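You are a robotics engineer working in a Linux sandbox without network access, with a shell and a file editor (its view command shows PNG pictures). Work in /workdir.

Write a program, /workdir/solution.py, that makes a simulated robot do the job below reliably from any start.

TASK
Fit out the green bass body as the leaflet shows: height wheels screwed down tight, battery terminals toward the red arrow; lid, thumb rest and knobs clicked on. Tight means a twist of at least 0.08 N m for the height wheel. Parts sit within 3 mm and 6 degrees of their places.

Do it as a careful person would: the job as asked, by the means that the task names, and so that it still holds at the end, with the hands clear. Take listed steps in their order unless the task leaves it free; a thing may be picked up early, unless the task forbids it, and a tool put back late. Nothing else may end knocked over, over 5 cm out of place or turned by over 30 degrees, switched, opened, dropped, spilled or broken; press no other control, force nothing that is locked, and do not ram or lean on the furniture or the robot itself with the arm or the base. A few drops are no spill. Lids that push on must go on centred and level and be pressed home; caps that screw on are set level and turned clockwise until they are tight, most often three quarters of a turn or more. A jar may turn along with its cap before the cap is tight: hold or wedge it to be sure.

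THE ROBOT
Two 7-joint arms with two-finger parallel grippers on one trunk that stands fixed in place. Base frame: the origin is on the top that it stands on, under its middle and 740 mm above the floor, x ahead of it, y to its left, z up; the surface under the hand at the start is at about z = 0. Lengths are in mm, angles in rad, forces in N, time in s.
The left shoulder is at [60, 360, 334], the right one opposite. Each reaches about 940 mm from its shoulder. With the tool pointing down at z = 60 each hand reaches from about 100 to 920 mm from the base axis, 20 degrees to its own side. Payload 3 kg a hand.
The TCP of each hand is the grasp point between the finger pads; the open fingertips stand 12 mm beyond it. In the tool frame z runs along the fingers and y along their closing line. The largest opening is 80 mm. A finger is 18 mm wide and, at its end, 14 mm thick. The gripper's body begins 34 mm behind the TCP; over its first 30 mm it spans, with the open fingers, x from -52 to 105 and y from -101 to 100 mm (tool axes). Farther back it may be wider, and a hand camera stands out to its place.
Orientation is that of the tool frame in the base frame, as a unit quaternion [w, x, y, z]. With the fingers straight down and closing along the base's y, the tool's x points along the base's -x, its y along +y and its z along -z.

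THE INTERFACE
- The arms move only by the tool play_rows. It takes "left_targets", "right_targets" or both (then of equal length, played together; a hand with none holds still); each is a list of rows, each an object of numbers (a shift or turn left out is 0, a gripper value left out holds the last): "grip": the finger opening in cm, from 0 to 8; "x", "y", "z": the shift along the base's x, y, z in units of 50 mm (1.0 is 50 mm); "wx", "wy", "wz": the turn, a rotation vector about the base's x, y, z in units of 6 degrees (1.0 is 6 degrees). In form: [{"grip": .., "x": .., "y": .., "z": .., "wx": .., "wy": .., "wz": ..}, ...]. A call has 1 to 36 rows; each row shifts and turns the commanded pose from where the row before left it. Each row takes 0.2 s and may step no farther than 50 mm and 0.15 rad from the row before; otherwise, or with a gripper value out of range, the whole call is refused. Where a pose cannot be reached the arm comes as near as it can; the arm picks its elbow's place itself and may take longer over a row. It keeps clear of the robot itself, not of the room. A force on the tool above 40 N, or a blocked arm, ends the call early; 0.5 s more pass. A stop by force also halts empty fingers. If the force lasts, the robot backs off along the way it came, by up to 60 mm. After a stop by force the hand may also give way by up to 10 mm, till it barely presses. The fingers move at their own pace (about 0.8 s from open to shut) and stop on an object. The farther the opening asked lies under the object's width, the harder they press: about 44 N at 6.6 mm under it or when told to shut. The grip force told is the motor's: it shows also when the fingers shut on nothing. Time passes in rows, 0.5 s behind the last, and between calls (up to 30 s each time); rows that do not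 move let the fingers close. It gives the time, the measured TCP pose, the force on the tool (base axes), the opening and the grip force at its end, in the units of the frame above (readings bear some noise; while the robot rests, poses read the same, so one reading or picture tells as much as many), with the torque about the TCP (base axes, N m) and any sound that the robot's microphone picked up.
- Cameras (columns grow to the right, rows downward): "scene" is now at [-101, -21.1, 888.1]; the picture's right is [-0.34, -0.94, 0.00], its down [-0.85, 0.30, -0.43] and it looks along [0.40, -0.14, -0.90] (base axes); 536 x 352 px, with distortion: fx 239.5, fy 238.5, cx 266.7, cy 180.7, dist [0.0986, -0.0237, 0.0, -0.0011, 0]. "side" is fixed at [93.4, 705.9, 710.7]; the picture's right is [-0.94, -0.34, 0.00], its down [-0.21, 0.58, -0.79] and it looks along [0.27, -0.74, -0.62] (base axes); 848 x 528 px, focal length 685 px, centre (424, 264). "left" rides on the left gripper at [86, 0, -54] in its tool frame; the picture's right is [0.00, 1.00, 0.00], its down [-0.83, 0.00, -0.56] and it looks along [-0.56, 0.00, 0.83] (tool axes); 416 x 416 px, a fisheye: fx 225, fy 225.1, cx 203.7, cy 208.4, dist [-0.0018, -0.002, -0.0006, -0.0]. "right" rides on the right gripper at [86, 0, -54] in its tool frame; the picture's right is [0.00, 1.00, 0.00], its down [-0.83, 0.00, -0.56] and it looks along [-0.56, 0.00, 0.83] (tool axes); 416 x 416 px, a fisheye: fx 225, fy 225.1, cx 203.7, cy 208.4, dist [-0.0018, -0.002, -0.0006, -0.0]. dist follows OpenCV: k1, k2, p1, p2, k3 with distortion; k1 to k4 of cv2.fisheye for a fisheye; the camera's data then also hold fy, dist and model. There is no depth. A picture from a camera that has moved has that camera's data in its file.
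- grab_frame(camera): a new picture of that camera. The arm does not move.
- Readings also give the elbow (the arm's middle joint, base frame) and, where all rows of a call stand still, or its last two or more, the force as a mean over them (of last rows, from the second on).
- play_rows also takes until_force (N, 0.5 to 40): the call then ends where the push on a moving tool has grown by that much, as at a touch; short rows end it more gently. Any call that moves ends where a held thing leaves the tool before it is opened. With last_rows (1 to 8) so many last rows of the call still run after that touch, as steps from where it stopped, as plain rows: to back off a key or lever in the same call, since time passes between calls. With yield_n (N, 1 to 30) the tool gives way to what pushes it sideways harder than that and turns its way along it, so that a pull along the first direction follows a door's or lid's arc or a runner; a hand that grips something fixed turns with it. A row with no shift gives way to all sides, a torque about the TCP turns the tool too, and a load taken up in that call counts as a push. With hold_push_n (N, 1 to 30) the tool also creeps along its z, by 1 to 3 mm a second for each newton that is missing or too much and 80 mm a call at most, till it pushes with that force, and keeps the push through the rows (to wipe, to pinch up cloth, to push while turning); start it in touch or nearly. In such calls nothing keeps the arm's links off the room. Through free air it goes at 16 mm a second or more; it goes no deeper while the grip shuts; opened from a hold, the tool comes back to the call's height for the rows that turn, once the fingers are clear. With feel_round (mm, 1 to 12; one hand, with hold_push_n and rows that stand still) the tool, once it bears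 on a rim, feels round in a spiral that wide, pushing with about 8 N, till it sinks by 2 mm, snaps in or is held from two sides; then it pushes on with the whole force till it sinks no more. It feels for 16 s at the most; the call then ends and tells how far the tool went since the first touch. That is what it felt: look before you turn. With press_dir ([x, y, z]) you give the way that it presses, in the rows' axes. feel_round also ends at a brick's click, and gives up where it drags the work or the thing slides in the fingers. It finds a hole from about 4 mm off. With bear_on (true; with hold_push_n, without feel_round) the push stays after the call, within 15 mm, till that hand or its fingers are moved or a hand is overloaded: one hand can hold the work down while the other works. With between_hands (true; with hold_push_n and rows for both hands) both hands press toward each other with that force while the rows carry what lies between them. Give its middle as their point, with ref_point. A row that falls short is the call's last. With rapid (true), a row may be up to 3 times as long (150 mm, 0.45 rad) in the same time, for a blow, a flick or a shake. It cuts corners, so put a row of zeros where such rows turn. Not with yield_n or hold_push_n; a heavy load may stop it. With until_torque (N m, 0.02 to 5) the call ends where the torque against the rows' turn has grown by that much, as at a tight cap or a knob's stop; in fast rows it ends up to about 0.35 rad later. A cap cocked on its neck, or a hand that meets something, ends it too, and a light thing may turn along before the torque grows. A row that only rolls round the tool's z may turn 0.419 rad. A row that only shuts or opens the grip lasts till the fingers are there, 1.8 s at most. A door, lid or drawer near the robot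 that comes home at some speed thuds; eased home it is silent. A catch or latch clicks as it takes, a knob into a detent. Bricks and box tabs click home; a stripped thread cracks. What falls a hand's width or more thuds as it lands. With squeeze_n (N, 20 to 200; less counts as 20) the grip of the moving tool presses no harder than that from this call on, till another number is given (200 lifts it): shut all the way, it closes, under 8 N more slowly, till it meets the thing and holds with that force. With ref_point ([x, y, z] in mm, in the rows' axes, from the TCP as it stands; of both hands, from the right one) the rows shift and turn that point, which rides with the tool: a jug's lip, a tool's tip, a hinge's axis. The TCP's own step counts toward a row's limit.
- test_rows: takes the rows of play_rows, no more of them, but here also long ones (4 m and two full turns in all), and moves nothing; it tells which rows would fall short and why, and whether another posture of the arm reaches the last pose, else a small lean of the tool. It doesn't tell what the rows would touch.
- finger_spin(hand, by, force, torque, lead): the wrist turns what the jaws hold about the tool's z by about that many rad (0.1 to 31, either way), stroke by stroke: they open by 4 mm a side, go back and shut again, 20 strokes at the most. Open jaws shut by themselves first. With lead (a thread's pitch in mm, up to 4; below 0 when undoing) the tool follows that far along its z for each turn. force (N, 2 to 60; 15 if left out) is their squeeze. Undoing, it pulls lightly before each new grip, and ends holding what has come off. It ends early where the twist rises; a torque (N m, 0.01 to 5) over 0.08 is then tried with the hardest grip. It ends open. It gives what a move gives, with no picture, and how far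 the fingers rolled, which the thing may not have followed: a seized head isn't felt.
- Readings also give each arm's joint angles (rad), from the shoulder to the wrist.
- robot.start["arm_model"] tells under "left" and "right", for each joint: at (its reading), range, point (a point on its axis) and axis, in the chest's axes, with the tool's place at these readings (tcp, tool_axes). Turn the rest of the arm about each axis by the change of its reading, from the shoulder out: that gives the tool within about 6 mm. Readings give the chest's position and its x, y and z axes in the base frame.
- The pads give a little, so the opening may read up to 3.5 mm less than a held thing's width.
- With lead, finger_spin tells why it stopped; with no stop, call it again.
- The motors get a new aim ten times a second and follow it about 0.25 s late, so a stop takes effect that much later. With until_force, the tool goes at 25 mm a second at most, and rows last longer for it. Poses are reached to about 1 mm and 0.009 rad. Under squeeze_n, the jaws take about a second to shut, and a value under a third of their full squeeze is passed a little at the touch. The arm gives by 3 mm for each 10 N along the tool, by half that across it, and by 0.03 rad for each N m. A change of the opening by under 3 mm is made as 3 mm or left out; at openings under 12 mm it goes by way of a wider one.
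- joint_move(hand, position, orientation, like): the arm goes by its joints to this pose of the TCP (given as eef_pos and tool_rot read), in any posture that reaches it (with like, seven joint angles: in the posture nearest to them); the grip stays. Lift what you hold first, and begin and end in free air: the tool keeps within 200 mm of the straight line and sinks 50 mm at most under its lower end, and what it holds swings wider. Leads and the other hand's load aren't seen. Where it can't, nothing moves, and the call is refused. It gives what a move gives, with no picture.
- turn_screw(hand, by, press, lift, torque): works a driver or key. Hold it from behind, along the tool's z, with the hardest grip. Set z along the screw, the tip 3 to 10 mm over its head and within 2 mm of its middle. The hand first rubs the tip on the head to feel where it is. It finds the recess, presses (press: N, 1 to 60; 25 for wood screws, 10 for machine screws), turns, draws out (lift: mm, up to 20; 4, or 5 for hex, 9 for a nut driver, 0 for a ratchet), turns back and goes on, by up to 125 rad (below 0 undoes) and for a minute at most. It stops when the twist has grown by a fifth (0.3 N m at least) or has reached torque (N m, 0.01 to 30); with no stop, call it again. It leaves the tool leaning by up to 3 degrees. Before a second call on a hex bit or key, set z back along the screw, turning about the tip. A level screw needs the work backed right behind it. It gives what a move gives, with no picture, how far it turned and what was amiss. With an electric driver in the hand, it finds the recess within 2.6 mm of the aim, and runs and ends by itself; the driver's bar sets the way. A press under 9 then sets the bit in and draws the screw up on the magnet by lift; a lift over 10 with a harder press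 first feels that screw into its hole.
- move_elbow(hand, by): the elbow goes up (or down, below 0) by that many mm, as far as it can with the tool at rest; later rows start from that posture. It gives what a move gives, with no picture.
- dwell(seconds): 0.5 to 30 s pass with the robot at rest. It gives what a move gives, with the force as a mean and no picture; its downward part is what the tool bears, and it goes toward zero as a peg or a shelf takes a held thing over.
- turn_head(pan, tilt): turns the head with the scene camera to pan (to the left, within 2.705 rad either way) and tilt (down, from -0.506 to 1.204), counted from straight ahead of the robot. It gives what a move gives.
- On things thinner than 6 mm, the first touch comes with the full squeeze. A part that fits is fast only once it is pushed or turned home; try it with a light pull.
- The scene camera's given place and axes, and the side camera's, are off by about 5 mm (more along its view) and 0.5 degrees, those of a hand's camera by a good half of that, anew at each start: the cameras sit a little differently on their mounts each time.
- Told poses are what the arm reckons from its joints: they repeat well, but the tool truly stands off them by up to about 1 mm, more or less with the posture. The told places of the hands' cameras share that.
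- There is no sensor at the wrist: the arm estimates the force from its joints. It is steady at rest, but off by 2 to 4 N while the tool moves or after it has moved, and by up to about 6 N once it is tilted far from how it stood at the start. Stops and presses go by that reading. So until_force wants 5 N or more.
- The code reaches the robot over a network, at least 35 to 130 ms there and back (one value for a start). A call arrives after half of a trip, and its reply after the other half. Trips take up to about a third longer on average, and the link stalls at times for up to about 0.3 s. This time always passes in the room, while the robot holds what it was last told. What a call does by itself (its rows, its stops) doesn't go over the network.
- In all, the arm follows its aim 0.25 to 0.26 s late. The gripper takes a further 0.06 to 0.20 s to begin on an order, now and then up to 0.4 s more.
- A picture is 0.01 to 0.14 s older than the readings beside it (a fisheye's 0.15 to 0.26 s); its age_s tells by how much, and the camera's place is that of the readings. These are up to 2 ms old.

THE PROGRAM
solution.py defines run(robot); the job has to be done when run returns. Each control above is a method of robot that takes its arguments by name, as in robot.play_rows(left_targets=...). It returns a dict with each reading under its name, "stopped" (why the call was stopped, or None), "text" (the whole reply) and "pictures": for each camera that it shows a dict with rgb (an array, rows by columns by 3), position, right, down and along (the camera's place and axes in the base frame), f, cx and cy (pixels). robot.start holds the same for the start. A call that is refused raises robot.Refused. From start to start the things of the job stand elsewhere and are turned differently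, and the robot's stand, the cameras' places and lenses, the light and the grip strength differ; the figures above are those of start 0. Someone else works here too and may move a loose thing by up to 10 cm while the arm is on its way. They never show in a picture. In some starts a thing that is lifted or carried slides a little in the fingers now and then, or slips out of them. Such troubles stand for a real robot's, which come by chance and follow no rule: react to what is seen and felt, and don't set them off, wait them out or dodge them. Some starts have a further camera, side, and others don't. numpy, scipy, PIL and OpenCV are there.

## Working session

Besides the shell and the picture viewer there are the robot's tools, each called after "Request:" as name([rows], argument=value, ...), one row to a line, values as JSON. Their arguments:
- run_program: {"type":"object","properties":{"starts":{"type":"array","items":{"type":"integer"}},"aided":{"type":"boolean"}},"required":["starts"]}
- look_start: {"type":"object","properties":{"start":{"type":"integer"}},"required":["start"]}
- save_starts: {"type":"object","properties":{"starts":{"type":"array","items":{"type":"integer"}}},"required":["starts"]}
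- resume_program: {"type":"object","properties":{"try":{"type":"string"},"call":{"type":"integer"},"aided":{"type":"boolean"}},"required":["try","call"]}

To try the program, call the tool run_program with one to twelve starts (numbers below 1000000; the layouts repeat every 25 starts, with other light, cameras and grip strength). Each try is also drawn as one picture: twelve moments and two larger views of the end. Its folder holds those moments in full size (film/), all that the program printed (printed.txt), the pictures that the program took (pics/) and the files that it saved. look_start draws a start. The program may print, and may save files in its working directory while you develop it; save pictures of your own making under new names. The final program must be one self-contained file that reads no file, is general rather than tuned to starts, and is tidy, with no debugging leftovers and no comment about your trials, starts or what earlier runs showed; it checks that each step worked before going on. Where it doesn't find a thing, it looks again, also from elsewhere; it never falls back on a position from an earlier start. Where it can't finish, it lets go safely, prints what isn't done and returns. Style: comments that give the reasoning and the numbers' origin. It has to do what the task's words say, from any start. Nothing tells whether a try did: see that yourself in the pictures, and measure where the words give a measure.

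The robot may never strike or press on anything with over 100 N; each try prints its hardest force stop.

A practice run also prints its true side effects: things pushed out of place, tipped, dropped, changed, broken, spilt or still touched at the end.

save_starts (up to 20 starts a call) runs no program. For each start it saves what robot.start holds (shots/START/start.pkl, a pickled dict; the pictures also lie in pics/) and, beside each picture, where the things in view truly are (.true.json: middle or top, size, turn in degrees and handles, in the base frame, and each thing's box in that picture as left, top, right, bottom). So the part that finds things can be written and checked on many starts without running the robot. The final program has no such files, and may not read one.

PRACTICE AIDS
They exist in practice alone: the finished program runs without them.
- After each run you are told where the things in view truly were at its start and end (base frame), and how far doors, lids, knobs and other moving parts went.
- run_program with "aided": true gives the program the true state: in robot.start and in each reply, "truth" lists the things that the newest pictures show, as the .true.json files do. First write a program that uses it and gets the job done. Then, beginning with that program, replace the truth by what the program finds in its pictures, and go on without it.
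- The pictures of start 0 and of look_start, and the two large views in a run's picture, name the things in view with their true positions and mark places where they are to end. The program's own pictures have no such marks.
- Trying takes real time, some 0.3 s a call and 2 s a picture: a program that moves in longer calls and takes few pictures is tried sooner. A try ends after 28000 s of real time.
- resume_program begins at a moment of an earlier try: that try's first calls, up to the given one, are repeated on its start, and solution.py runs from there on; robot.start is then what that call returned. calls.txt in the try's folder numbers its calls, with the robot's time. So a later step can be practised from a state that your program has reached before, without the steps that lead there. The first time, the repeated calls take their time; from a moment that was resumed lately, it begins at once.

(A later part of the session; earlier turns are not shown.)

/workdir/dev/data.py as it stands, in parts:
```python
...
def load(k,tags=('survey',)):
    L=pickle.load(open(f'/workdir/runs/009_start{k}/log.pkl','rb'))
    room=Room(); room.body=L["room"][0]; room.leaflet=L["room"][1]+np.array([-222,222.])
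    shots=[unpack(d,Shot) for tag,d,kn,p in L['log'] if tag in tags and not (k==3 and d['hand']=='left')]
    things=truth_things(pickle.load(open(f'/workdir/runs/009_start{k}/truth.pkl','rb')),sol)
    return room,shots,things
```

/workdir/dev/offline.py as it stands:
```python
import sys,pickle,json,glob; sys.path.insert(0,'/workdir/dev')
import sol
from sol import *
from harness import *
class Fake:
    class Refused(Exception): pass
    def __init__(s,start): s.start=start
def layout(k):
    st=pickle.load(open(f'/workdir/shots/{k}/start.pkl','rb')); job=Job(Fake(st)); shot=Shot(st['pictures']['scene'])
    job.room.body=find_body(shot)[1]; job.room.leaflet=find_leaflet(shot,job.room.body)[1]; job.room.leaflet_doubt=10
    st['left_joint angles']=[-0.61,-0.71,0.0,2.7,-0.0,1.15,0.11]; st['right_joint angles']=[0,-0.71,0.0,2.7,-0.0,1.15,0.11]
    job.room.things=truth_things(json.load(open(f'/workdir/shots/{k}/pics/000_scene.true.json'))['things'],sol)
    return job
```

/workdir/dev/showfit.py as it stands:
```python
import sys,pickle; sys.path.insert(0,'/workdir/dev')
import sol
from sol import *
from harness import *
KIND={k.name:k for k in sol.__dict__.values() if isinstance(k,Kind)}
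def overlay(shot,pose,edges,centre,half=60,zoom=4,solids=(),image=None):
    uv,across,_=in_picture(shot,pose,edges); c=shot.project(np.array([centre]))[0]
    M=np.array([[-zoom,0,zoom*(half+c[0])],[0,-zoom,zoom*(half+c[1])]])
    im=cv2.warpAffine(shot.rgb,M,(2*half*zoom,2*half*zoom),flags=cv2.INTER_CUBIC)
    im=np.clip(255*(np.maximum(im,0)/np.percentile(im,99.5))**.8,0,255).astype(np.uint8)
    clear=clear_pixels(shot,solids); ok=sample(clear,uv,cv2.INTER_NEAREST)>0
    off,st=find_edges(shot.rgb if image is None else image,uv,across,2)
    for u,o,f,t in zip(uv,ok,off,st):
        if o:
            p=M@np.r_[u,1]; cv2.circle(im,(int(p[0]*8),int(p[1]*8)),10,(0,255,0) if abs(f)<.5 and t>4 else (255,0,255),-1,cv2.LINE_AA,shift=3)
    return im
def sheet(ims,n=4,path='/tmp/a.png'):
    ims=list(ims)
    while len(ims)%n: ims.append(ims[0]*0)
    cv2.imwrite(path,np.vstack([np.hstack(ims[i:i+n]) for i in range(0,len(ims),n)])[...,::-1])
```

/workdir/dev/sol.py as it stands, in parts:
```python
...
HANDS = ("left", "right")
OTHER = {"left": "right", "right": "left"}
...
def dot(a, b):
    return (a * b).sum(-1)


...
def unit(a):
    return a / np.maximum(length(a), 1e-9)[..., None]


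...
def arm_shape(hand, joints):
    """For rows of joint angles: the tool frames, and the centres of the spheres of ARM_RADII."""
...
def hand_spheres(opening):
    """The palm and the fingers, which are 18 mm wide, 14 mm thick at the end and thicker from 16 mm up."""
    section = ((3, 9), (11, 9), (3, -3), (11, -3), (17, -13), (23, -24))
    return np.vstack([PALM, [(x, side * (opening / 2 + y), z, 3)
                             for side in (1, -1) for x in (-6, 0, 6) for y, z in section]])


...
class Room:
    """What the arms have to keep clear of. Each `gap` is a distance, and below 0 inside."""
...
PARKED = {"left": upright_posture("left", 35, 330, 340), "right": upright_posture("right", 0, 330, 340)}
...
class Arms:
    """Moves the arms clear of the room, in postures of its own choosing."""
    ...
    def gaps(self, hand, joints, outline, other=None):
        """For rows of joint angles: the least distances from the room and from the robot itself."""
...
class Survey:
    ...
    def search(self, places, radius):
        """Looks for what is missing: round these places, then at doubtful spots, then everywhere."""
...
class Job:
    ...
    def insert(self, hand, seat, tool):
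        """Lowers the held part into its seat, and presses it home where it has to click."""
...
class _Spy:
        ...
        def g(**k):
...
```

```bash
cd /workdir; sed -n '107,143p;314,333p' runs/010_start1/spy.txt | cut -c1-330
```

```text
107 t=172.8 grab_frame {'camera': 'right'} ->  
108 t=178.2 joint_move {'hand': 'right', 'position': [235.82, -489.21, 80.59], 'orientation': [0.0, 0.73, 0.68, 0.0], 'like': [-0.07, 0.16, -0.69, 2.76, -2.76, -0.28, -2.62]} -> pos [236.0, -488.9, 80.6] F [0.8, -1.0, 0.2] w 79.6 g 0.0 dq 0.13 
109 t=179.5 dwell {'seconds': 0.6} -> pos [236.0, -488.9, 80.7] F [0.8, -0.6, -0.1] w 79.6 g 0.1 
110 t=179.5 grab_frame {'camera': 'right'} ->  
111 t=179.5 test_rows {'right_targets': '8 rows {"x": 0.013, "y": 0.247, "z": -0.003, "wx": -0.008, "wy": 0.019, "wz": 0.009}'} ->  every row is in reach
112 t=181.7 play_rows {'right_targets': '6 rows {"x": 0.021, "y": 0.331, "z": -0.002, "wx": -0.006, "wy": 0.013, "wz": 0.006, "grip": 4.6}'} -> pos [238.4, -439.3, 33.5] F [1.0, -2.1, 1.8] w 46.0 g 0.1 right joints allow a turn about the tool's z of: [0.0, -0.698]
113 t=182.9 dwell {'seconds': 0.6} -> pos [238.3, -440.1, 33.2] F [0.7, -1.7, 1.0] w 46.0 g 0.1 
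114 t=182.9 grab_frame {'camera': 'right'} ->  
115 t=183.9 play_rows {'right_targets': '1 rows {"x": 0.016, "y": 0.014, "z": 0.006, "wx": 0.002, "wy": -0.069, "wz": -0.001}'} -> pos [239.1, -439.0, 33.2] F [1.4, -2.1, -0.7] w 46.0 g 0.0 right joints allow a turn about the tool's z of: [0.0, -0.698]
116 t=184.7 play_rows {'right_targets': '1 rows {"x": -0.0, "y": -0.008, "z": 0.006, "wx": 0.005, "wy": 0.012, "wz": -0.001}'} -> pos [239.2, -439.0, 33.3] F [1.1, -2.2, -0.8] w 46.0 g 0.1 right joints allow a turn about the tool's z of: [0.0, -0.698]
117 t=185.6 play_rows {'right_targets': '1 rows {"x": -0.002, "y": -0.008, "z": 0.004, "wx": 0.005, "wy": 0.012, "wz": -0.001}'} -> pos [239.4, -439.9, 34.1] F [-0.1, -1.5, 0.2] w 46.0 g 0.0 right joints allow a turn about the tool's z of: [0.0, -0.698]
118 t=187.0 play_rows {'right_targets': '4 rows {"x": -0.002, "y": 0.003, "z": -0.078, "wx": 0.001, "wy": 0.003, "wz": -0.0}', 'until_force': 10} -> pos [239.7, -439.1, 18.4] F [1.6, -2.3, -0.4] w 46.0 g 0.0 right joints allow a turn about the tool's z of: [0.0, -0.698]
119 t=187.8 play_rows {'right_targets': '1 rows {"x": -0.012, "y": -0.006, "z": 0.002, "wx": 0.005, "wy": 0.012, "wz": -0.001}'} -> pos [238.6, -439.8, 18.3] F [2.2, -0.5, -0.1] w 46.0 g 0.0 right joints allow a turn about the tool's z of: [0.0, -0.698]
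120 t=188.6 play_rows {'right_targets': '1 rows {"x": 0.01, "y": 0.008, "z": 0.004, "wx": 0.005, "wy": 0.012, "wz": -0.001}'} -> pos [238.5, -439.8, 18.2] F [2.2, -0.3, 0.0] w 46.0 g 0.0 right joints allow a turn about the tool's z of: [0.0, -0.698]
121 t=189.4 play_rows {'right_targets': '1 rows {"x": 0.012, "y": 0.008, "z": 0.006, "wx": 0.005, "wy": 0.012, "wz": -0.001}'} -> pos [239.7, -438.8, 19.4] F [2.1, 0.4, 0.8] w 46.0 g 0.1 right joints allow a turn about the tool's z of: [0.0, -0.698]
122 t=191.2 play_rows {'right_targets': '1 rows {}', 'squeeze_n': 20} -> pos [239.6, -438.8, 19.6] F [0.7, -1.0, 1.1] w 26.8 g 18.1 right joints allow a turn about the tool's z of: [0.0, -0.698]
123 t=192.5 dwell {'seconds': 0.6} -> pos [239.5, -438.8, 19.6] F [1.4, -0.6, 2.1] w 26.8 g 18.2 
124 t=192.5 grab_frame {'camera': 'right'} ->  
125 t=194.0 play_rows {'right_targets': '4 rows {"z": 0.225}'} -> pos [239.4, -438.6, 63.5] F [2.2, -1.3, 0.1] w 26.8 g 17.9 right joints allow a turn about the tool's z of: [0.0, -0.698]
126 REFUSED joint_move {'hand': 'right', 'position': [384.55, -174.87, 182.54], 'orientation': [-0.0, 0.0, 1.0, -0.0], 'like': [0.51, -0.24, 0.02, 2.79, -0.0, 0.61, 0.52]} it found no way there; nothing moved
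127 REFUSED joint_move {'hand': 'right', 'position': [398.71, -342.86, 130.54], 'orientation': [-0.0, 0.23, 0.97, -0.0], 'like': [0.05, -0.17, 0.0, 2.92, 0.0, 0.4, 0.52]} it found no way there; nothing moved
128 REFUSED joint_move {'hand': 'right', 'position': [411.98, -159.18, 212.54], 'orientation': [-0.0, 0.0, 1.0, -0.0], 'like': [0.51, -0.23, 0.01, 2.67, -0.0, 0.71, 0.52]} it found no way there; nothing moved
129 REFUSED joint_move {'hand': 'right', 'position': [458.62, -339.65, 220.54], 'orientation': [-0.0, 0.23, 0.97, -0.0], 'like': [0.05, -0.27, -0.0, 2.69, -0.0, 0.72, 0.52]} it found no way there; nothing moved
130 t=196.5 joint_move {'hand': 'right', 'position': [299.92, -466.46, 123.91], 'orientation': [-0.0, 0.73, 0.68, -0.0], 'like': [0.56, 0.17, -1.08, 2.62, -2.81, -0.47, -2.3]} -> pos [300.4, -466.2, 124.0] F [0.7, -1.1, -2.2] w 26.8 g 18.4 dq 0.04 
131 REFUSED joint_move {'hand': 'right', 'position': [384.55, -174.87, 122.54], 'orientation': [-0.0, 0.0, 1.0, -0.0], 'like': [0.43, -0.05, 0.09, 2.8, -0.0, 0.4, 0.52]} it found no way there; nothing moved
132 REFUSED joint_move {'hand': 'right', 'position': [354.29, -192.19, 130.54], 'orientation': [0.0, 0.0, 1.0, 0.0], 'like': [0.52, -0.17, 0.0, 2.92, 0.0, 0.4, 0.52]} it found no way there; nothing moved
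133 t=197.6 play_rows {'right_targets': '1 rows {}'} -> pos [300.3, -466.2, 123.9] F [0.7, -1.0, -2.0] w 26.8 g 18.5 right joints allow a turn about the tool's z of: [4.887, -1.396]
134 t=199.8 joint_move {'hand': 'right', 'position': [285.25, -503.39, 59.85], 'orientation': [-0.0, 0.73, 0.68, -0.0], 'like': [-0.24, 0.31, -0.45, 2.6, -2.67, -0.3, -2.62]} -> pos [284.8, -503.7, 59.8] F [1.1, 0.0, -0.2] w 26.8 g 17.5 dq 0.01 
135 t=202.2 play_rows {'right_targets': '9 rows {"x": 0.001, "y": 0.001, "z": -0.075, "wx": -0.001, "wy": -0.004, "wz": 0.003}', 'until_force': 8} -> pos [285.3, -503.5, 25.5] F [2.2, -0.6, 0.9] w 26.8 g 18.2 right joints allow a turn about the tool's z of: [5.76, -1.222]
136 t=204.0 play_rows {'right_targets': '6 rows {"x": -0.0, "y": 0.0, "z": -0.02, "wx": -0.0, "wy": 0.007}', 'until_force': 6} -> pos [285.1, -503.5, 20.0] F [0.2, -0.5, 0.9] w 26.8 g 18.0 right joints allow a turn about the tool's z of: [6.283, -1.222]
137 t=205.2 play_rows {'right_targets': '1 rows {"grip": 4.6}'} -> pos [285.5, -503.6, 19.6] F [0.2, -2.1, 1.5] w 45.8 g 0.0 right joints allow a turn about the tool's z of: [6.283, -1.222]
138 t=206.4 play_rows {'right_targets': '3 rows {"x": 0.002, "y": -0.001, "z": 0.3}'} -> pos [285.2, -503.6, 64.3] F [0.7, -1.7, -1.1] w 45.8 g 0.0 right joints allow a turn about the tool's z of: [5.411, -1.222]
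139 t=207.7 play_rows {'right_targets': '1 rows {"grip": 8.0}'} -> pos [285.3, -503.8, 64.3] F [0.7, -1.7, -1.1] w 79.6 g 0.1 right joints allow a turn about the tool's z of: [5.411, -1.222]
140 t=208.7 joint_move {'hand': 'right', 'position': [281.31, -553.87, 80.76], 'orientation': [0.0, 0.73, 0.68, 0.0], 'like': [-0.26, 0.31, -0.57, 2.52, -2.69, -0.39, -2.72]} -> pos [280.8, -553.8, 80.7] F [0.6, 0.3, -0.1] w 79.6 g 0.0 dq 0.04 
141 t=209.9 dwell {'seconds': 0.6} -> pos [281.0, -553.5, 80.7] F [0.7, 0.3, 0.5] w 79.6 g 0.2 
142 t=209.9 grab_frame {'camera': 'right'} ->  
143 t=209.9 test_rows {'right_targets': '8 rows {"x": 0.025, "y": 0.246, "z": -0.002, "wx": 0.007, "wy": 0.006, "wz": 0.005}'} ->  every row is in reach
314 t=517.0 play_rows {'left_targets': '3 rows {"x": 0.173, "y": -0.046, "z": 0.15, "grip": 8.0}'} -> pos [117.9, -150.6, 54.5] F [-1.1, 0.1, 0.8] w 79.6 g 0.0 left joints allow a turn about the tool's z of: [5.061, -1.745]
315 t=518.2 dwell {'seconds': 0.6} -> pos [390.0, -361.1, 340.0] F [0.3, -2.2, 1.4] w 79.6 g 0.1 
316 t=518.2 grab_frame {'camera': 'left'} ->  
317 REFUSED joint_move {'hand': 'left', 'position': [76.54, -78.37, 244.48], 'orientation': [-0.0, 0.97, -0.26, -0.0], 'like': [1.47, -0.2, 0.07, 2.54, 0.02, 0.8, -2.15]} it found no way there; nothing moved
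318 t=523.4 joint_move {'hand': 'left', 'position': [105.51, -37.52, 219.48], 'orientation': [0.0, 0.98, -0.18, 0.0], 'like': [1.46, -0.27, -0.0, 2.69, -0.0, 0.72, -2.04]} -> pos [105.2, -37.3, 219.7] F [-0.5, -1.0, 0.7] w 79.6 g 0.2 dq 0.03 
319 REFUSED joint_move {'hand': 'left', 'position': [76.54, -78.37, 94.48], 'orientation': [-0.0, 0.97, -0.26, -0.0], 'like': [1.26, 0.18, 0.25, 2.6, -0.13, 0.37, -2.04]} it found no way there; nothing moved
320 REFUSED joint_move {'hand': 'left', 'position': [76.05, -65.39, 184.48], 'orientation': [-0.0, 0.97, -0.26, -0.0], 'like': [1.43, -0.11, 0.1, 2.63, 0.02, 0.62, -2.15]} it found no way there; nothing moved
321 t=524.6 joint_move {'hand': 'left', 'position': [75.09, -39.83, 219.48], 'orientation': [0.0, 0.98, -0.22, 0.0], 'like': [1.53, -0.27, -0.0, 2.69, -0.0, 0.72, -2.04]} -> pos [75.2, -39.8, 219.5] F [0.1, 0.5, -0.7] w 79.6 g 0.0 dq 0.07 
322 REFUSED joint_move {'hand': 'left', 'position': [76.54, -78.37, 94.48], 'orientation': [-0.0, 0.97, -0.26, -0.0], 'like': [1.26, 0.18, 0.25, 2.6, -0.13, 0.37, -2.04]} it found no way there; nothing moved
323 REFUSED joint_move {'hand': 'left', 'position': [76.54, -78.37, 244.48], 'orientation': [-0.0, 0.97, -0.26, -0.0], 'like': [1.47, -0.2, 0.07, 2.54, 0.02, 0.8, -2.15]} it found no way there; nothing moved
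324 REFUSED joint_move {'hand': 'left', 'position': [76.54, -78.37, 164.48], 'orientation': [-0.0, 0.97, -0.26, -0.0], 'like': [1.12, -0.03, 0.42, 2.6, 0.02, 0.57, -2.15]} it found no way there; nothing moved
325 t=526.0 play_rows {'left_targets': '2 rows {"z": 0.3}'} -> pos [75.2, -39.5, 249.8] F [-0.9, 0.4, -0.1] w 79.6 g 0.0 left joints allow a turn about the tool's z of: [1.745, -1.92]
326 t=526.9 play_rows {'left_targets': '1 rows {"grip": 8.0}'} -> pos [75.3, -39.8, 249.3] F [-0.4, 0.5, -0.1] w 79.6 g 0.0 left joints allow a turn about the tool's z of: [1.745, -1.92]
327 t=531.4 joint_move {'hand': 'left', 'position': [330.31, 549.16, 339.48], 'orientation': [-0.0, 0.66, 0.75, -0.0], 'like': [-0.61, -0.71, 0.0, 2.7, -0.0, 1.15, -2.05]} -> pos [330.2, 548.9, 339.2] F [0.2, 0.8, 0.2] w 79.6 g 0.0 dq 0.02 
328 t=532.9 play_rows {'right_targets': '2 rows {"z": 0.3}'} -> pos [389.5, -361.0, 370.3] F [-0.4, -1.8, 0.5] w 79.6 g 0.1 right joints allow a turn about the tool's z of: [2.618, -5.236]
329 t=533.7 play_rows {'right_targets': '1 rows {"grip": 8.0}'} -> pos [389.6, -361.0, 370.2] F [-0.4, -1.9, 0.6] w 79.6 g 0.0 right joints allow a turn about the tool's z of: [2.618, -5.236]
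330 t=536.9 joint_move {'hand': 'left', 'position': [393.75, 224.97, 359.48], 'orientation': [-0.0, 0.43, 0.9, 0.0], 'like': [0.38, -0.61, -0.0, 2.58, -0.0, 1.17, -0.51]} -> pos [393.6, 224.5, 359.5] F [-0.7, 1.1, 0.2] w 79.6 g 0.1 dq 0.00 
331 t=539.8 joint_move {'hand': 'left', 'position': [150.81, -106.34, 79.48], 'orientation': [-0.0, 0.13, 0.99, 0.0], 'like': [1.52, 0.29, -0.12, 2.48, 0.1, 0.38, 1.05]} -> pos [150.7, -106.4, 79.5] F [-0.5, -0.3, 1.5] w 79.6 g 0.1 dq 0.02 
332 t=541.0 dwell {'seconds': 0.6} -> pos [389.7, -361.0, 370.2] F [0.4, -2.3, 0.3] w 79.6 g 0.1 
333 t=541.0 grab_frame {'camera': 'left'} ->  
```

```bash
cd /workdir; sed -n '764,811p' runs/010_start1/spy.txt | cut -c1-260; sed -n '112,143p' runs/010_start8/spy.txt | grep -E 'joint_move' | cut -c1-260
```

```text
764 t=1171.0 play_rows {'right_targets': '1 rows {"grip": 3.95}'} -> pos [238.0, -555.2, 20.3] F [1.5, -1.7, 0.8] w 39.3 g 0.0 right joints allow a turn about the tool's z of: [2.967, -4.363]
765 t=1172.2 play_rows {'right_targets': '3 rows {"x": 0.11, "y": -0.092, "z": 0.251}'} -> pos [255.3, -568.9, 58.1] F [1.8, -1.9, 0.6] w 39.3 g 0.0 right joints allow a turn about the tool's z of: [2.269, -3.665]
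766 t=1173.5 play_rows {'right_targets': '1 rows {"grip": 8.0}'} -> pos [255.3, -568.7, 57.8] F [1.7, -1.9, 0.5] w 79.4 g 0.0 right joints allow a turn about the tool's z of: [2.269, -3.665]
767 t=1175.8 play_rows {'right_targets': '2 rows {"z": 0.3}'} -> pos [255.1, -568.3, 87.9] F [0.2, -2.3, 0.8] w 79.4 g 0.0 right joints allow a turn about the tool's z of: [2.094, -3.665]
768 t=1176.7 play_rows {'right_targets': '1 rows {"grip": 8.0}'} -> pos [255.1, -568.3, 87.7] F [0.0, -2.2, 0.7] w 79.4 g 0.1 right joints allow a turn about the tool's z of: [2.094, -3.665]
769 t=1178.5 joint_move {'hand': 'right', 'position': [291.28, -609.22, 130.35], 'orientation': [-0.0, 0.21, 0.98, 0.0], 'like': [-0.82, -0.17, 0.0, 2.92, -0.0, 0.4, -0.4]} -> pos [291.2, -608.8, 130.6] F [1.4, -1.0, 0.3] w 79.4 g 0.0 dq 0.03 
770 t=1183.1 joint_move {'hand': 'right', 'position': [186.33, -511.97, 80.56], 'orientation': [0.0, 0.94, -0.34, 0.0], 'like': [-0.15, 0.13, -0.88, 2.83, -2.73, -0.25, -0.73]} -> pos [185.8, -511.3, 80.4] F [3.8, -0.1, 0.4] w 79.4 g 0.1 dq 0.04 
771 t=1184.3 dwell {'seconds': 0.6} -> pos [185.9, -511.3, 80.3] F [4.0, -0.2, 0.4] w 79.4 g 0.1 
772 t=1184.3 grab_frame {'camera': 'right'} ->  
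773 t=1184.3 test_rows {'right_targets': '8 rows {"x": 0.187, "y": -0.159, "z": 0.004, "wz": 0.019}'} ->  every row is in reach
774 t=1186.5 play_rows {'right_targets': '6 rows {"x": 0.254, "y": -0.212, "z": 0.003, "wz": 0.013, "grip": 3.93}'} -> pos [224.6, -543.9, 39.6] F [2.2, -0.2, 0.7] w 39.3 g 0.1 right joints allow a turn about the tool's z of: [1.92, -3.142]
775 t=1187.7 dwell {'seconds': 0.6} -> pos [224.5, -543.8, 40.0] F [2.0, 0.7, 0.1] w 39.3 g 0.0 
776 t=1187.7 grab_frame {'camera': 'right'} ->  
777 t=1188.7 play_rows {'right_targets': '1 rows {"x": -0.009, "y": 0.014, "z": -0.004, "wx": -0.018, "wy": 0.006, "wz": -0.099}'} -> pos [223.3, -542.8, 39.9] F [4.9, -0.1, 1.4] w 39.3 g 0.1 right joints allow a turn about the tool's z of: [1.92, -3.142]
778 t=1189.5 play_rows {'right_targets': '1 rows {"x": 0.015, "y": -0.006, "z": -0.002, "wx": -0.018, "wy": 0.006, "wz": -0.014}'} -> pos [224.6, -542.7, 40.1] F [3.7, -1.0, -0.7] w 39.3 g 0.1 right joints allow a turn about the tool's z of: [1.92, -3.142]
779 t=1190.3 play_rows {'right_targets': '1 rows {"x": -0.011, "y": -0.008, "z": -0.006, "wx": -0.018, "wy": 0.006, "wz": -0.014}'} -> pos [224.3, -543.8, 39.1] F [-0.4, -0.3, 0.7] w 39.3 g 0.0 right joints allow a turn about the tool's z of: [1.92, -3.142]
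780 t=1191.7 play_rows {'right_targets': '4 rows {"x": -0.001, "y": 0.004, "z": -0.074, "wx": 0.015, "wy": -0.0, "wz": -0.004}', 'until_force': 10} -> pos [223.8, -543.1, 24.1] F [3.2, -0.7, 1.8] w 39.3 g 0.1 right joints allow a turn about the tool's z of: [4
781 t=1192.5 play_rows {'right_targets': '1 rows {"x": 0.005, "y": 0.0, "z": 0.004, "wx": 0.0, "wy": -0.0, "wz": -0.014}'} -> pos [223.7, -543.1, 24.3] F [3.2, -0.7, 1.5] w 39.3 g 0.0 right joints allow a turn about the tool's z of: [4.014, -3.142]
782 t=1193.3 play_rows {'right_targets': '1 rows {"x": 0.007, "y": 0.0, "z": 0.0, "wx": 0.0, "wy": -0.0, "wz": -0.014}'} -> pos [223.7, -543.1, 24.3] F [3.2, -0.6, 1.7] w 39.3 g 0.2 right joints allow a turn about the tool's z of: [4.014, -3.142]
783 t=1194.2 play_rows {'right_targets': '1 rows {"x": 0.007, "y": 0.0, "z": 0.0, "wx": 0.0, "wy": -0.0, "wz": -0.014}'} -> pos [225.1, -543.0, 24.1] F [3.1, -1.3, 1.1] w 39.3 g 0.1 right joints allow a turn about the tool's z of: [4.014, -3.142]
784 t=1195.2 play_rows {'right_targets': '1 rows {}', 'squeeze_n': 200} -> pos [225.1, -543.0, 24.1] F [3.3, -1.3, 1.4] w 25.1 g 31.6 right joints allow a turn about the tool's z of: [4.014, -3.142]
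785 t=1196.4 dwell {'seconds': 0.6} -> pos [225.1, -543.0, 24.1] F [3.2, -1.4, 1.4] w 25.1 g 31.3 
786 t=1196.4 grab_frame {'camera': 'right'} ->  
787 t=1198.0 play_rows {'right_targets': '4 rows {"z": 0.225}'} -> pos [224.4, -542.7, 69.6] F [1.6, -1.1, -0.6] w 25.1 g 32.1 right joints allow a turn about the tool's z of: [2.094, -3.142]
788 REFUSED joint_move {'hand': 'right', 'position': [329.83, -154.64, 130.53], 'orientation': [0.0, 0.62, 0.78, 0.0], 'like': [0.65, -0.17, -0.0, 2.92, -0.0, 0.4, 1.99]} it found no way there; nothing moved
789 REFUSED joint_move {'hand': 'right', 'position': [377.52, -118.23, 220.53], 'orientation': [0.0, 0.62, 0.78, 0.0], 'like': [0.65, -0.27, -0.0, 2.69, -0.0, 0.72, 1.99]} it found no way there; nothing moved
790 REFUSED joint_move {'hand': 'right', 'position': [329.83, -154.64, 130.53], 'orientation': [0.0, -0.05, 1.0, 0.0], 'like': [0.65, -0.17, -0.0, 2.92, -0.0, 0.4, 0.55]} it found no way there; nothing moved
791 REFUSED joint_move {'hand': 'right', 'position': [377.52, -118.23, 220.53], 'orientation': [0.0, -0.05, 1.0, 0.0], 'like': [0.65, -0.27, -0.0, 2.69, -0.0, 0.72, 0.55]} it found no way there; nothing moved
792 REFUSED joint_move {'hand': 'right', 'position': [398.13, -392.38, 130.53], 'orientation': [-0.0, 0.32, 0.95, -0.0], 'like': [-0.09, -0.17, -0.0, 2.92, -0.0, 0.4, 0.55]} it found no way there; nothing moved
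793 REFUSED joint_move {'hand': 'right', 'position': [345.73, -142.5, 360.53], 'orientation': [0.0, 0.62, 0.78, 0.0], 'like': [0.65, -0.61, 0.0, 2.58, 0.0, 1.17, 1.99]} it found no way there; nothing moved
794 t=1200.2 play_rows {'right_targets': '1 rows {}'} -> pos [224.4, -542.7, 69.5] F [1.6, -1.2, -0.5] w 25.1 g 31.3 right joints allow a turn about the tool's z of: [2.094, -3.142]
795 REFUSED joint_move {'hand': 'right', 'position': [287.87, -612.92, 130.53], 'orientation': [-0.0, 0.17, 0.99, 0.0], 'like': [-0.83, -0.17, -0.0, 2.92, -0.0, 0.4, -0.49]} it found no way there; nothing moved
796 REFUSED joint_move {'hand': 'right', 'position': [288.41, -612.43, 130.53], 'orientation': [0.0, 0.36, 0.93, -0.0], 'like': [-0.83, -0.17, 0.0, 2.92, 0.0, 0.4, -0.1]} it found no way there; nothing moved
797 REFUSED joint_move {'hand': 'right', 'position': [287.87, -612.92, 130.53], 'orientation': [-0.0, -0.02, 1.0, 0.0], 'like': [-0.83, -0.17, -0.0, 2.92, -0.0, 0.4, -0.88]} it found no way there; nothing moved
798 t=1205.3 joint_move {'hand': 'right', 'position': [224.32, -543.55, 129.97], 'orientation': [-0.0, 0.94, -0.35, 0.0], 'like': [0.47, 0.14, -1.41, 2.68, -2.82, -0.46, -0.52]} -> pos [223.9, -543.8, 129.9] F [1.8, -0.7, -0.8] w 25.1 g 32.1 dq 0.01 
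799 REFUSED joint_move {'hand': 'right', 'position': [287.33, -613.4, 130.53], 'orientation': [-0.0, 0.17, 0.99, 0.0], 'like': [-0.84, -0.17, 0.0, 2.92, 0.0, 0.4, -0.49]} it found no way there; nothing moved
800 REFUSED joint_move {'hand': 'right', 'position': [285.78, -614.79, 130.53], 'orientation': [-0.0, 0.26, 0.97, 0.0], 'like': [-0.84, -0.17, -0.0, 2.92, -0.0, 0.4, -0.31]} it found no way there; nothing moved
801 REFUSED joint_move {'hand': 'right', 'position': [288.41, -612.43, 130.53], 'orientation': [0.0, 0.36, 0.93, -0.0], 'like': [-0.83, -0.17, 0.0, 2.92, 0.0, 0.4, -0.1]} it found no way there; nothing moved
802 REFUSED joint_move {'hand': 'right', 'position': [287.22, -613.51, 130.53], 'orientation': [0.0, 0.1, 0.99, -0.0], 'like': [-0.84, -0.17, -0.0, 2.92, 0.0, 0.4, -0.63]} it found no way there; nothing moved
803 REFUSED joint_move {'hand': 'right', 'position': [287.22, -613.51, 130.53], 'orientation': [0.0, 0.16, 0.99, -0.0], 'like': [-0.84, -0.17, -0.0, 2.92, 0.0, 0.4, -0.52]} it found no way there; nothing moved
804 REFUSED joint_move {'hand': 'right', 'position': [223.55, -544.96, 280.49], 'orientation': [-0.0, 0.94, -0.35, 0.0], 'like': [0.01, -1.38, -0.81, 2.94, -0.8, 1.52, -2.57]} it found no way there; nothing moved
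805 REFUSED joint_move {'hand': 'right', 'position': [389.58, -360.95, 340.53], 'orientation': [-0.0, -0.26, 0.97, 0.0], 'like': [-0.0, -0.71, 0.0, 2.7, 0.0, 1.15, -0.52]} it found no way there; nothing moved
806 REFUSED joint_move {'hand': 'right', 'position': [419.58, -360.95, 360.53], 'orientation': [0.0, -0.26, 0.97, -0.0], 'like': [-0.0, -0.61, 0.0, 2.58, 0.0, 1.17, -0.52]} it found no way there; nothing moved
807 REFUSED joint_move {'hand': 'right', 'position': [389.58, -360.95, 400.53], 'orientation': [-0.0, -0.26, 0.97, 0.0], 'like': [0.0, -0.73, -0.0, 2.56, -0.0, 1.32, -0.52]} it found no way there; nothing moved
808 REFUSED joint_move {'hand': 'right', 'position': [459.58, -360.95, 220.53], 'orientation': [-0.0, -0.26, 0.97, 0.0], 'like': [-0.0, -0.27, 0.0, 2.69, 0.0, 0.72, -0.52]} it found no way there; nothing moved
809 REFUSED joint_move {'hand': 'right', 'position': [452.58, -360.95, 430.53], 'orientation': [-0.0, -0.26, 0.97, 0.0], 'like': [0.0, -0.53, -0.0, 2.34, -0.0, 1.33, -0.52]} it found no way there; nothing moved
810 REFUSED joint_move {'hand': 'right', 'position': [424.58, -524.59, 220.53], 'orientation': [0.0, -0.05, 1.0, -0.0], 'like': [-0.42, -0.27, -0.0, 2.69, -0.0, 0.72, -0.52]} it found no way there; nothing moved
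113 t=185.9 joint_move {'hand': 'right', 'position': [303.15, -511.49, 80.54], 'orientation': [0.0, 0.11, 0.99, -0.0], 'like': [-0.99, 0.29, 0.55, 2.54, 2.72, -0.38, -2.98]} -> pos [303.1, -511.8, 80.9] F [-0.9, -0.2, 0.9] w 79.8 g 0.1 dq 0.07 
131 REFUSED joint_move {'hand': 'right', 'position': [435.69, -175.03, 122.32], 'orientation': [0.0, 0.0, 1.0, -0.0], 'like': [0.42, 0.05, 0.04, 2.67, -0.01, 0.42, 0.47]} it found no way there; nothing moved
132 REFUSED joint_move {'hand': 'right', 'position': [471.73, -157.32, 130.32], 'orientation': [-0.0, 0.01, 1.0, -0.0], 'like': [0.46, 0.12, 0.0, 2.54, 0.0, 0.49, 0.47]} it found no way there; nothing moved
133 REFUSED joint_move {'hand': 'right', 'position': [435.69, -175.03, 182.32], 'orientation': [0.0, 0.0, 1.0, -0.0], 'like': [0.5, -0.12, -0.04, 2.65, -0.01, 0.6, 0.47]} it found no way there; nothing moved
134 REFUSED joint_move {'hand': 'right', 'position': [364.03, -210.24, 130.32], 'orientation': [0.0, 0.01, 1.0, 0.0], 'like': [0.46, -0.17, -0.0, 2.92, 0.0, 0.4, 0.47]} it found no way there; nothing moved
135 REFUSED joint_move {'hand': 'right', 'position': [517.26, -398.81, 130.32], 'orientation': [-0.0, 0.27, 0.96, -0.0], 'like': [-0.08, 0.12, -0.0, 2.54, 0.0, 0.49, 0.47]} it found no way there; nothing moved
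136 REFUSED joint_move {'hand': 'right', 'position': [417.88, -183.78, 220.32], 'orientation': [0.0, 0.01, 1.0, 0.0], 'like': [0.46, -0.27, 0.0, 2.69, 0.0, 0.72, 0.47]} it found no way there; nothing moved
138 t=205.6 joint_move {'hand': 'right', 'position': [275.24, -503.89, 57.93], 'orientation': [0.0, 0.11, 0.99, -0.0], 'like': [-0.89, 0.29, 0.43, 2.63, 2.67, -0.27, -2.93]} -> pos [275.6, -503.1, 58.0] F [-1.7, -1.2, -1.4] w 26.7 g 17.5 dq 0.11 
```

```bash
cd /workdir/dev; cat data.py harness.py; cat /tmp/p.py; ls /tmp/*.pkl | head -20; cat > /tmp/jm.py <<'E'
import sys,re,glob,pickle
sys.path.insert(0,'/workdir/dev')
from sol import *
import sol
print=sol._print
for run in ['010_start1','010_start8']:
    st=pickle.load(open(f'/workdir/runs/{run}/state0.pkl','rb'))
    room=Room(); room.body=st['room']; room.leaflet=st['leaflet']
    class R: start={}
    arms=Arms(R,room)
    last={h:PARKED[h] for h in HANDS}; g={h:0 for h in HANDS}
    for l in open(f'/workdir/runs/{run}/spy.txt'):
        m=re.search(r"(left|right)(_targets|'.*'by)",l)
        if m and ' g ' in l: g[m.group(1)]=float(re.search(r' g (\S+)',l).group(1))
        if 'joint_move' not in l: continue
        h=re.search(r"'hand': '(\w+)'",l).group(1); q=np.array(eval(re.search(r"'like': (\[.*?\])",l).group(1)))
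        way=np.linspace(last[h],q,30); T,L=arm_shape(h,way)
        z=T[:,:3,2]; zs=unit(np.linspace(z[0],z[-1],30)); tilt=np.arccos(np.clip(dot(z,zs),-1,1)).max()
        rm,own,_=arms.gaps(h,way,hand_spheres(80),last[OTHER[h]])
        ref='REFUSED' in l
        if ref or (g[h]>5 and tilt>0.1) or own.min()<25: print(run[-2:],l.split()[0],h,'REF' if ref else 'ok ','load' if g[h]>5 else '    ',f'tilt {tilt:.2f} room {rm.min():.0f} own {own.min():.0f} end {own[-1]:.0f}', q)
        if not ref: last[h]=q
E
python3 /tmp/jm.py
```

```text
import sys,pickle; sys.path.insert(0,'/workdir/dev')
from showfit import *
RUNS=(0,26,2,3,4,5,6,7,8,9,10,11)
def load(k,tags=('survey',)):
    L=pickle.load(open(f'/workdir/runs/009_start{k}/log.pkl','rb'))
    room=Room(); room.body=L["room"][0]; room.leaflet=L["room"][1]+np.array([-222,222.])
    shots=[unpack(d,Shot) for tag,d,kn,p in L['log'] if tag in tags and not (k==3 and d['hand']=='left')]
    things=truth_things(pickle.load(open(f'/workdir/runs/009_start{k}/truth.pkl','rb')),sol)
    return room,shots,things
import pickle,time,json,numpy as np
np.set_printoptions(precision=2,suppress=True,linewidth=190)
class Spy:
    """logs calls; keeps last truth"""
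    def __init__(s,robot,verbose=False):
        s._r=robot; s.start=robot.start; s.Refused=robot.Refused; s.truth={}; s.verbose=verbose; s.n=0; s.log=open('spy.txt','w'); s.t=0
        s._note(robot.start)
    def _note(s,r):
        s.last_truth=r.get('truth')
    def __getattr__(s,name):
        f=getattr(s._r,name)
        def g(**k):
            short={a:(f'{len(b)} rows {json.dumps({x:round(y,3) for x,y in b[0].items() if abs(y)>1e-4})}' if a.endswith('_targets') else (np.round(b,2).tolist() if isinstance(b,(list,tuple,float)) else b)) for a,b in k.items()}
            s.n+=1
            try: r=f(**k)
            except s.Refused as e:
                print('REFUSED',name,short,e); print(s.n,'REFUSED',name,short,e,file=s.log,flush=True); raise
            s._note(r)
            h=k.get('hand') or k.get('camera') or ('left' if 'left_targets' in k else 'right')
            info=''
            if h in('left','right') and h+'_eef_pos' in r:
                info=f"pos {r[h+'_eef_pos']} F {r[h+'_wrist_force']} w {r[h+'_gripper_width']} g {r[h+'_grasp_force']}"
                if 'like' in k: info+=f" dq {np.abs(np.array(k['like'])-r[h+'_joint angles']).max():.2f}"
            known=('time_s','left_','right_','chest','head pan','truth')
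            extra=' | '.join(l for l in r.get('text','').split('\n') if l and not l.startswith(known) or 'mean' in l)
            s.t=r.get('time_s',s.t)
            line=f"{s.n} t={s.t} {name} {short} -> {info} {extra if name!='grab_frame' else ''}"
            print(line,file=s.log,flush=True)
            if s.verbose and name not in('grab_frame','joint_move') or r.get('stopped'): print(line[:420])
            return r
        return g
def pack(shot):
    d=dict(shot.__dict__); d['rgb']=shot.rgb.astype(np.uint8); return d
def unpack(d,Shot):
    s=Shot.__new__(Shot); s.__dict__.update(d); s.rgb=s.rgb.astype(np.float32); return s
def truth_things(tr,S):
    K={'pickup pad':(S.PAD,90),'soapbar pickup':(S.PICKUP,90),'bridge bar':(S.BRIDGE,90),'saddle':(S.SADDLE,90),'tailpiece':(S.TAILPIECE,90),
       'nine-volt battery':(S.BATTERY,0),'height wheel':(S.WHEEL,0),'battery lid':(S.LID,0),'wooden thumb rest':(S.THUMB_REST,0),'black knurled knob':(S.BLACK_KNOB,0)}
    out=[]
    for t in tr:
        if t['name'] in K:
            k,o=K[t['name']]; out.append(S.Thing(k,S.lying(t['centre'][0],t['centre'][1],t['foot_top_z'][0],t['yaw']+o)))
    return out
import sys; sys.path.insert(0,'/workdir/dev')
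from data import *
from offline import Fake
def world(k):
    room=load(k)[0]; T,room.leaflet=pickle.load(open(f'/tmp/s{k}.pkl','rb')); room.things=[Thing(KIND[n],lying(*p[:2,3],0,yaw_of(room.body if KIND[n].round else p))) for n,p in T]
    st={'left_joint angles':PARKED['left'],'right_joint angles':PARKED['right'],'left_gripper_width':80,'right_gripper_width':80,'stopped':None}
    arms=Arms(Fake(st),room); return room,arms,Planner(arms,room)
def d(plan): 
    T=plan.way[-1]; return f"{plan.hand} cost {plan.cost:.1f} yaw {yaw_of(T):.0f} lean {np.degrees(np.arcsin(-T[2,0])):.0f} x {plan.hold.way[-1][0,3]:.0f} open {plan.hold.opening-plan.hold.span:.0f} {'' if plan.drag is None else plan.drag}"
if __name__=='__main__':
  for k in map(int,sys.argv[1:]):
    room,arms,pl=world(k); t0=time.time(); costs=[]
    for kind in KINDS:
        for t in [t for t in room.things if t.kind is kind]:
            plan=pl.choose(t,plain_holds(kind))
            if plan and plan.cost<3.5: costs.append(round(float(plan.cost),1))
            else:
                aw=pl.choose(t,awkward_holds(kind)); dr=None if aw and aw.cost<4 else pl.choose_drag(t)
                print(k,kind.name,t.place[:2].round(),carry(inverse(room.body),t.place)[:2].round(),round(yaw_of(t.pose)),'| plain',plan and d(plan),'| awk',aw and d(aw),'| drag',dr and d(dr))
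            room.things.remove(t)
    print(k,'max easy',max(costs),round(time.time()-t0))
/tmp/d1.pkl
/tmp/d2.pkl
/tmp/s0.pkl
/tmp/s10.pkl
/tmp/s11.pkl
/tmp/s2.pkl
/tmp/s26.pkl
/tmp/s3.pkl
/tmp/s4.pkl
/tmp/s5.pkl
/tmp/s6.pkl
/tmp/s7.pkl
/tmp/s8.pkl
/tmp/s9.pkl
t1 126 right REF load tilt 0.40 room 42 own 52 end 130 [ 0.51 -0.24  0.02  2.79 -0.    0.61  0.52]
t1 127 right REF load tilt 0.31 room 47 own 48 end 105 [ 0.05 -0.17  0.    2.92  0.    0.4   0.52]
t1 128 right REF load tilt 0.46 room 42 own 52 end 153 [ 0.51 -0.23  0.01  2.67 -0.    0.71  0.52]
t1 129 right REF load tilt 0.47 room 82 own 52 end 149 [ 0.05 -0.27 -0.    2.69 -0.    0.72  0.52]
t1 131 right REF load tilt 0.39 room 48 own 70 end 128 [ 0.43 -0.05  0.09  2.8  -0.    0.4   0.52]
t1 132 right REF load tilt 0.39 room 59 own 70 end 105 [ 0.52 -0.17  0.    2.92  0.    0.4   0.52]
t1 297 left ok       tilt 0.01 room 34 own 21 end 40 [1.26 0.61 0.07 2.   0.58 1.26 0.42]
t1 317 left REF      tilt 0.13 room 29 own 30 end 42 [ 1.47 -0.2   0.07  2.54  0.02  0.8  -2.15]
t1 319 left REF      tilt 0.04 room 74 own 21 end 21 [ 1.26  0.18  0.25  2.6  -0.13  0.37 -2.04]
t1 320 left REF      tilt 0.00 room 144 own 38 end 38 [ 1.43 -0.11  0.1   2.63  0.02  0.62 -2.15]
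t1 322 left REF      tilt 0.04 room 74 own 21 end 21 [ 1.26  0.18  0.25  2.6  -0.13  0.37 -2.04]
t1 323 left REF      tilt 0.00 room 179 own 28 end 42 [ 1.47 -0.2   0.07  2.54  0.02  0.8  -2.15]
t1 324 left REF      tilt 0.02 room 128 own 28 end 33 [ 1.12 -0.03  0.42  2.6   0.02  0.57 -2.15]
t1 788 right REF load tilt 0.28 room 34 own 43 end 105 [ 0.65 -0.17 -0.    2.92 -0.    0.4   1.99]
t1 789 right REF load tilt 0.44 room 66 own 52 end 149 [ 0.65 -0.27 -0.    2.69 -0.    0.72  1.99]
t1 790 right REF load tilt 0.28 room 37 own 43 end 105 [ 0.65 -0.17 -0.    2.92 -0.    0.4   0.55]
t1 791 right REF load tilt 0.44 room 70 own 52 end 149 [ 0.65 -0.27 -0.    2.69 -0.    0.72  0.55]
t1 792 right REF load tilt 0.28 room 67 own 43 end 105 [-0.09 -0.17 -0.    2.92 -0.    0.4   0.55]
t1 793 right REF load tilt 0.63 room 89 own 52 end 169 [ 0.65 -0.61  0.    2.58  0.    1.17  1.99]
t1 795 right REF load tilt 0.28 room 35 own 43 end 105 [-0.83 -0.17 -0.    2.92 -0.    0.4  -0.49]
t1 796 right REF load tilt 0.28 room 37 own 43 end 105 [-0.83 -0.17  0.    2.92  0.    0.4  -0.1 ]
t1 797 right REF load tilt 0.28 room 36 own 43 end 105 [-0.83 -0.17 -0.    2.92 -0.    0.4  -0.88]
t1 799 right REF load tilt 0.37 room 29 own 53 end 105 [-0.84 -0.17  0.    2.92  0.    0.4  -0.49]
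t1 800 right REF load tilt 0.37 room 29 own 53 end 105 [-0.84 -0.17 -0.    2.92 -0.    0.4  -0.31]
t1 801 right REF load tilt 0.37 room 32 own 53 end 105 [-0.83 -0.17  0.    2.92  0.    0.4  -0.1 ]
t1 802 right REF load tilt 0.37 room 29 own 53 end 105 [-0.84 -0.17 -0.    2.92  0.    0.4  -0.63]
t1 803 right REF load tilt 0.37 room 29 own 53 end 105 [-0.84 -0.17 -0.    2.92  0.    0.4  -0.52]
t1 804 right REF load tilt 0.67 room 48 own 26 end 58 [ 0.01 -1.38 -0.81  2.94 -0.8   1.52 -2.57]
t1 805 right REF load tilt 0.61 room 48 own 71 end 147 [-0.   -0.71  0.    2.7   0.    1.15 -0.52]
t1 806 right REF load tilt 0.64 room 48 own 71 end 169 [-0.   -0.61  0.    2.58  0.    1.17 -0.52]
t1 807 right REF load tilt 0.69 room 48 own 71 end 172 [ 0.   -0.73 -0.    2.56 -0.    1.32 -0.52]
t1 808 right REF load tilt 0.49 room 48 own 71 end 149 [-0.   -0.27  0.    2.69  0.    0.72 -0.52]
t1 809 right REF load tilt 0.74 room 48 own 71 end 209 [ 0.   -0.53 -0.    2.34 -0.    1.33 -0.52]
t1 810 right REF load tilt 0.49 room 48 own 71 end 149 [-0.42 -0.27 -0.    2.69 -0.    0.72 -0.52]
t8 131 right REF load tilt 0.37 room 56 own 107 end 152 [ 0.42  0.05  0.04  2.67 -0.01  0.42  0.47]
t8 132 right REF load tilt 0.41 room 48 own 107 end 176 [0.46 0.12 0.   2.54 0.   0.49 0.47]
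t8 133 right REF load tilt 0.45 room 79 own 107 end 156 [ 0.5  -0.12 -0.04  2.65 -0.01  0.6   0.47]
t8 134 right REF load tilt 0.36 room 67 own 105 end 105 [ 0.46 -0.17 -0.    2.92  0.    0.4   0.47]
t8 135 right REF load tilt 0.41 room 54 own 107 end 176 [-0.08  0.12 -0.    2.54  0.    0.49  0.47]
t8 136 right REF load tilt 0.51 room 93 own 107 end 149 [ 0.46 -0.27  0.    2.69  0.    0.72  0.47]
t8 162 right REF load tilt 0.35 room 58 own 93 end 93 [ 0.48 -0.21  0.18  2.99  0.08  0.36 -2.57]
t8 163 right REF load tilt 0.37 room 57 own 105 end 105 [ 0.63 -0.17 -0.    2.92 -0.    0.4  -2.57]
t8 164 right REF load tilt 0.37 room 58 own 105 end 105 [ 0.63 -0.17 -0.    2.92 -0.    0.4  -2.76]
t8 165 right REF load tilt 0.45 room 79 own 115 end 115 [ 0.6  -0.33  0.03  2.87  0.    0.6  -2.51]
t8 166 right REF load tilt 0.37 room 71 own 105 end 105 [ 0.02 -0.17  0.    2.92 -0.    0.4  -2.57]
t8 167 right REF load tilt 0.37 room 71 own 105 end 105 [ 0.02 -0.17  0.    2.92 -0.    0.4  -2.76]
```

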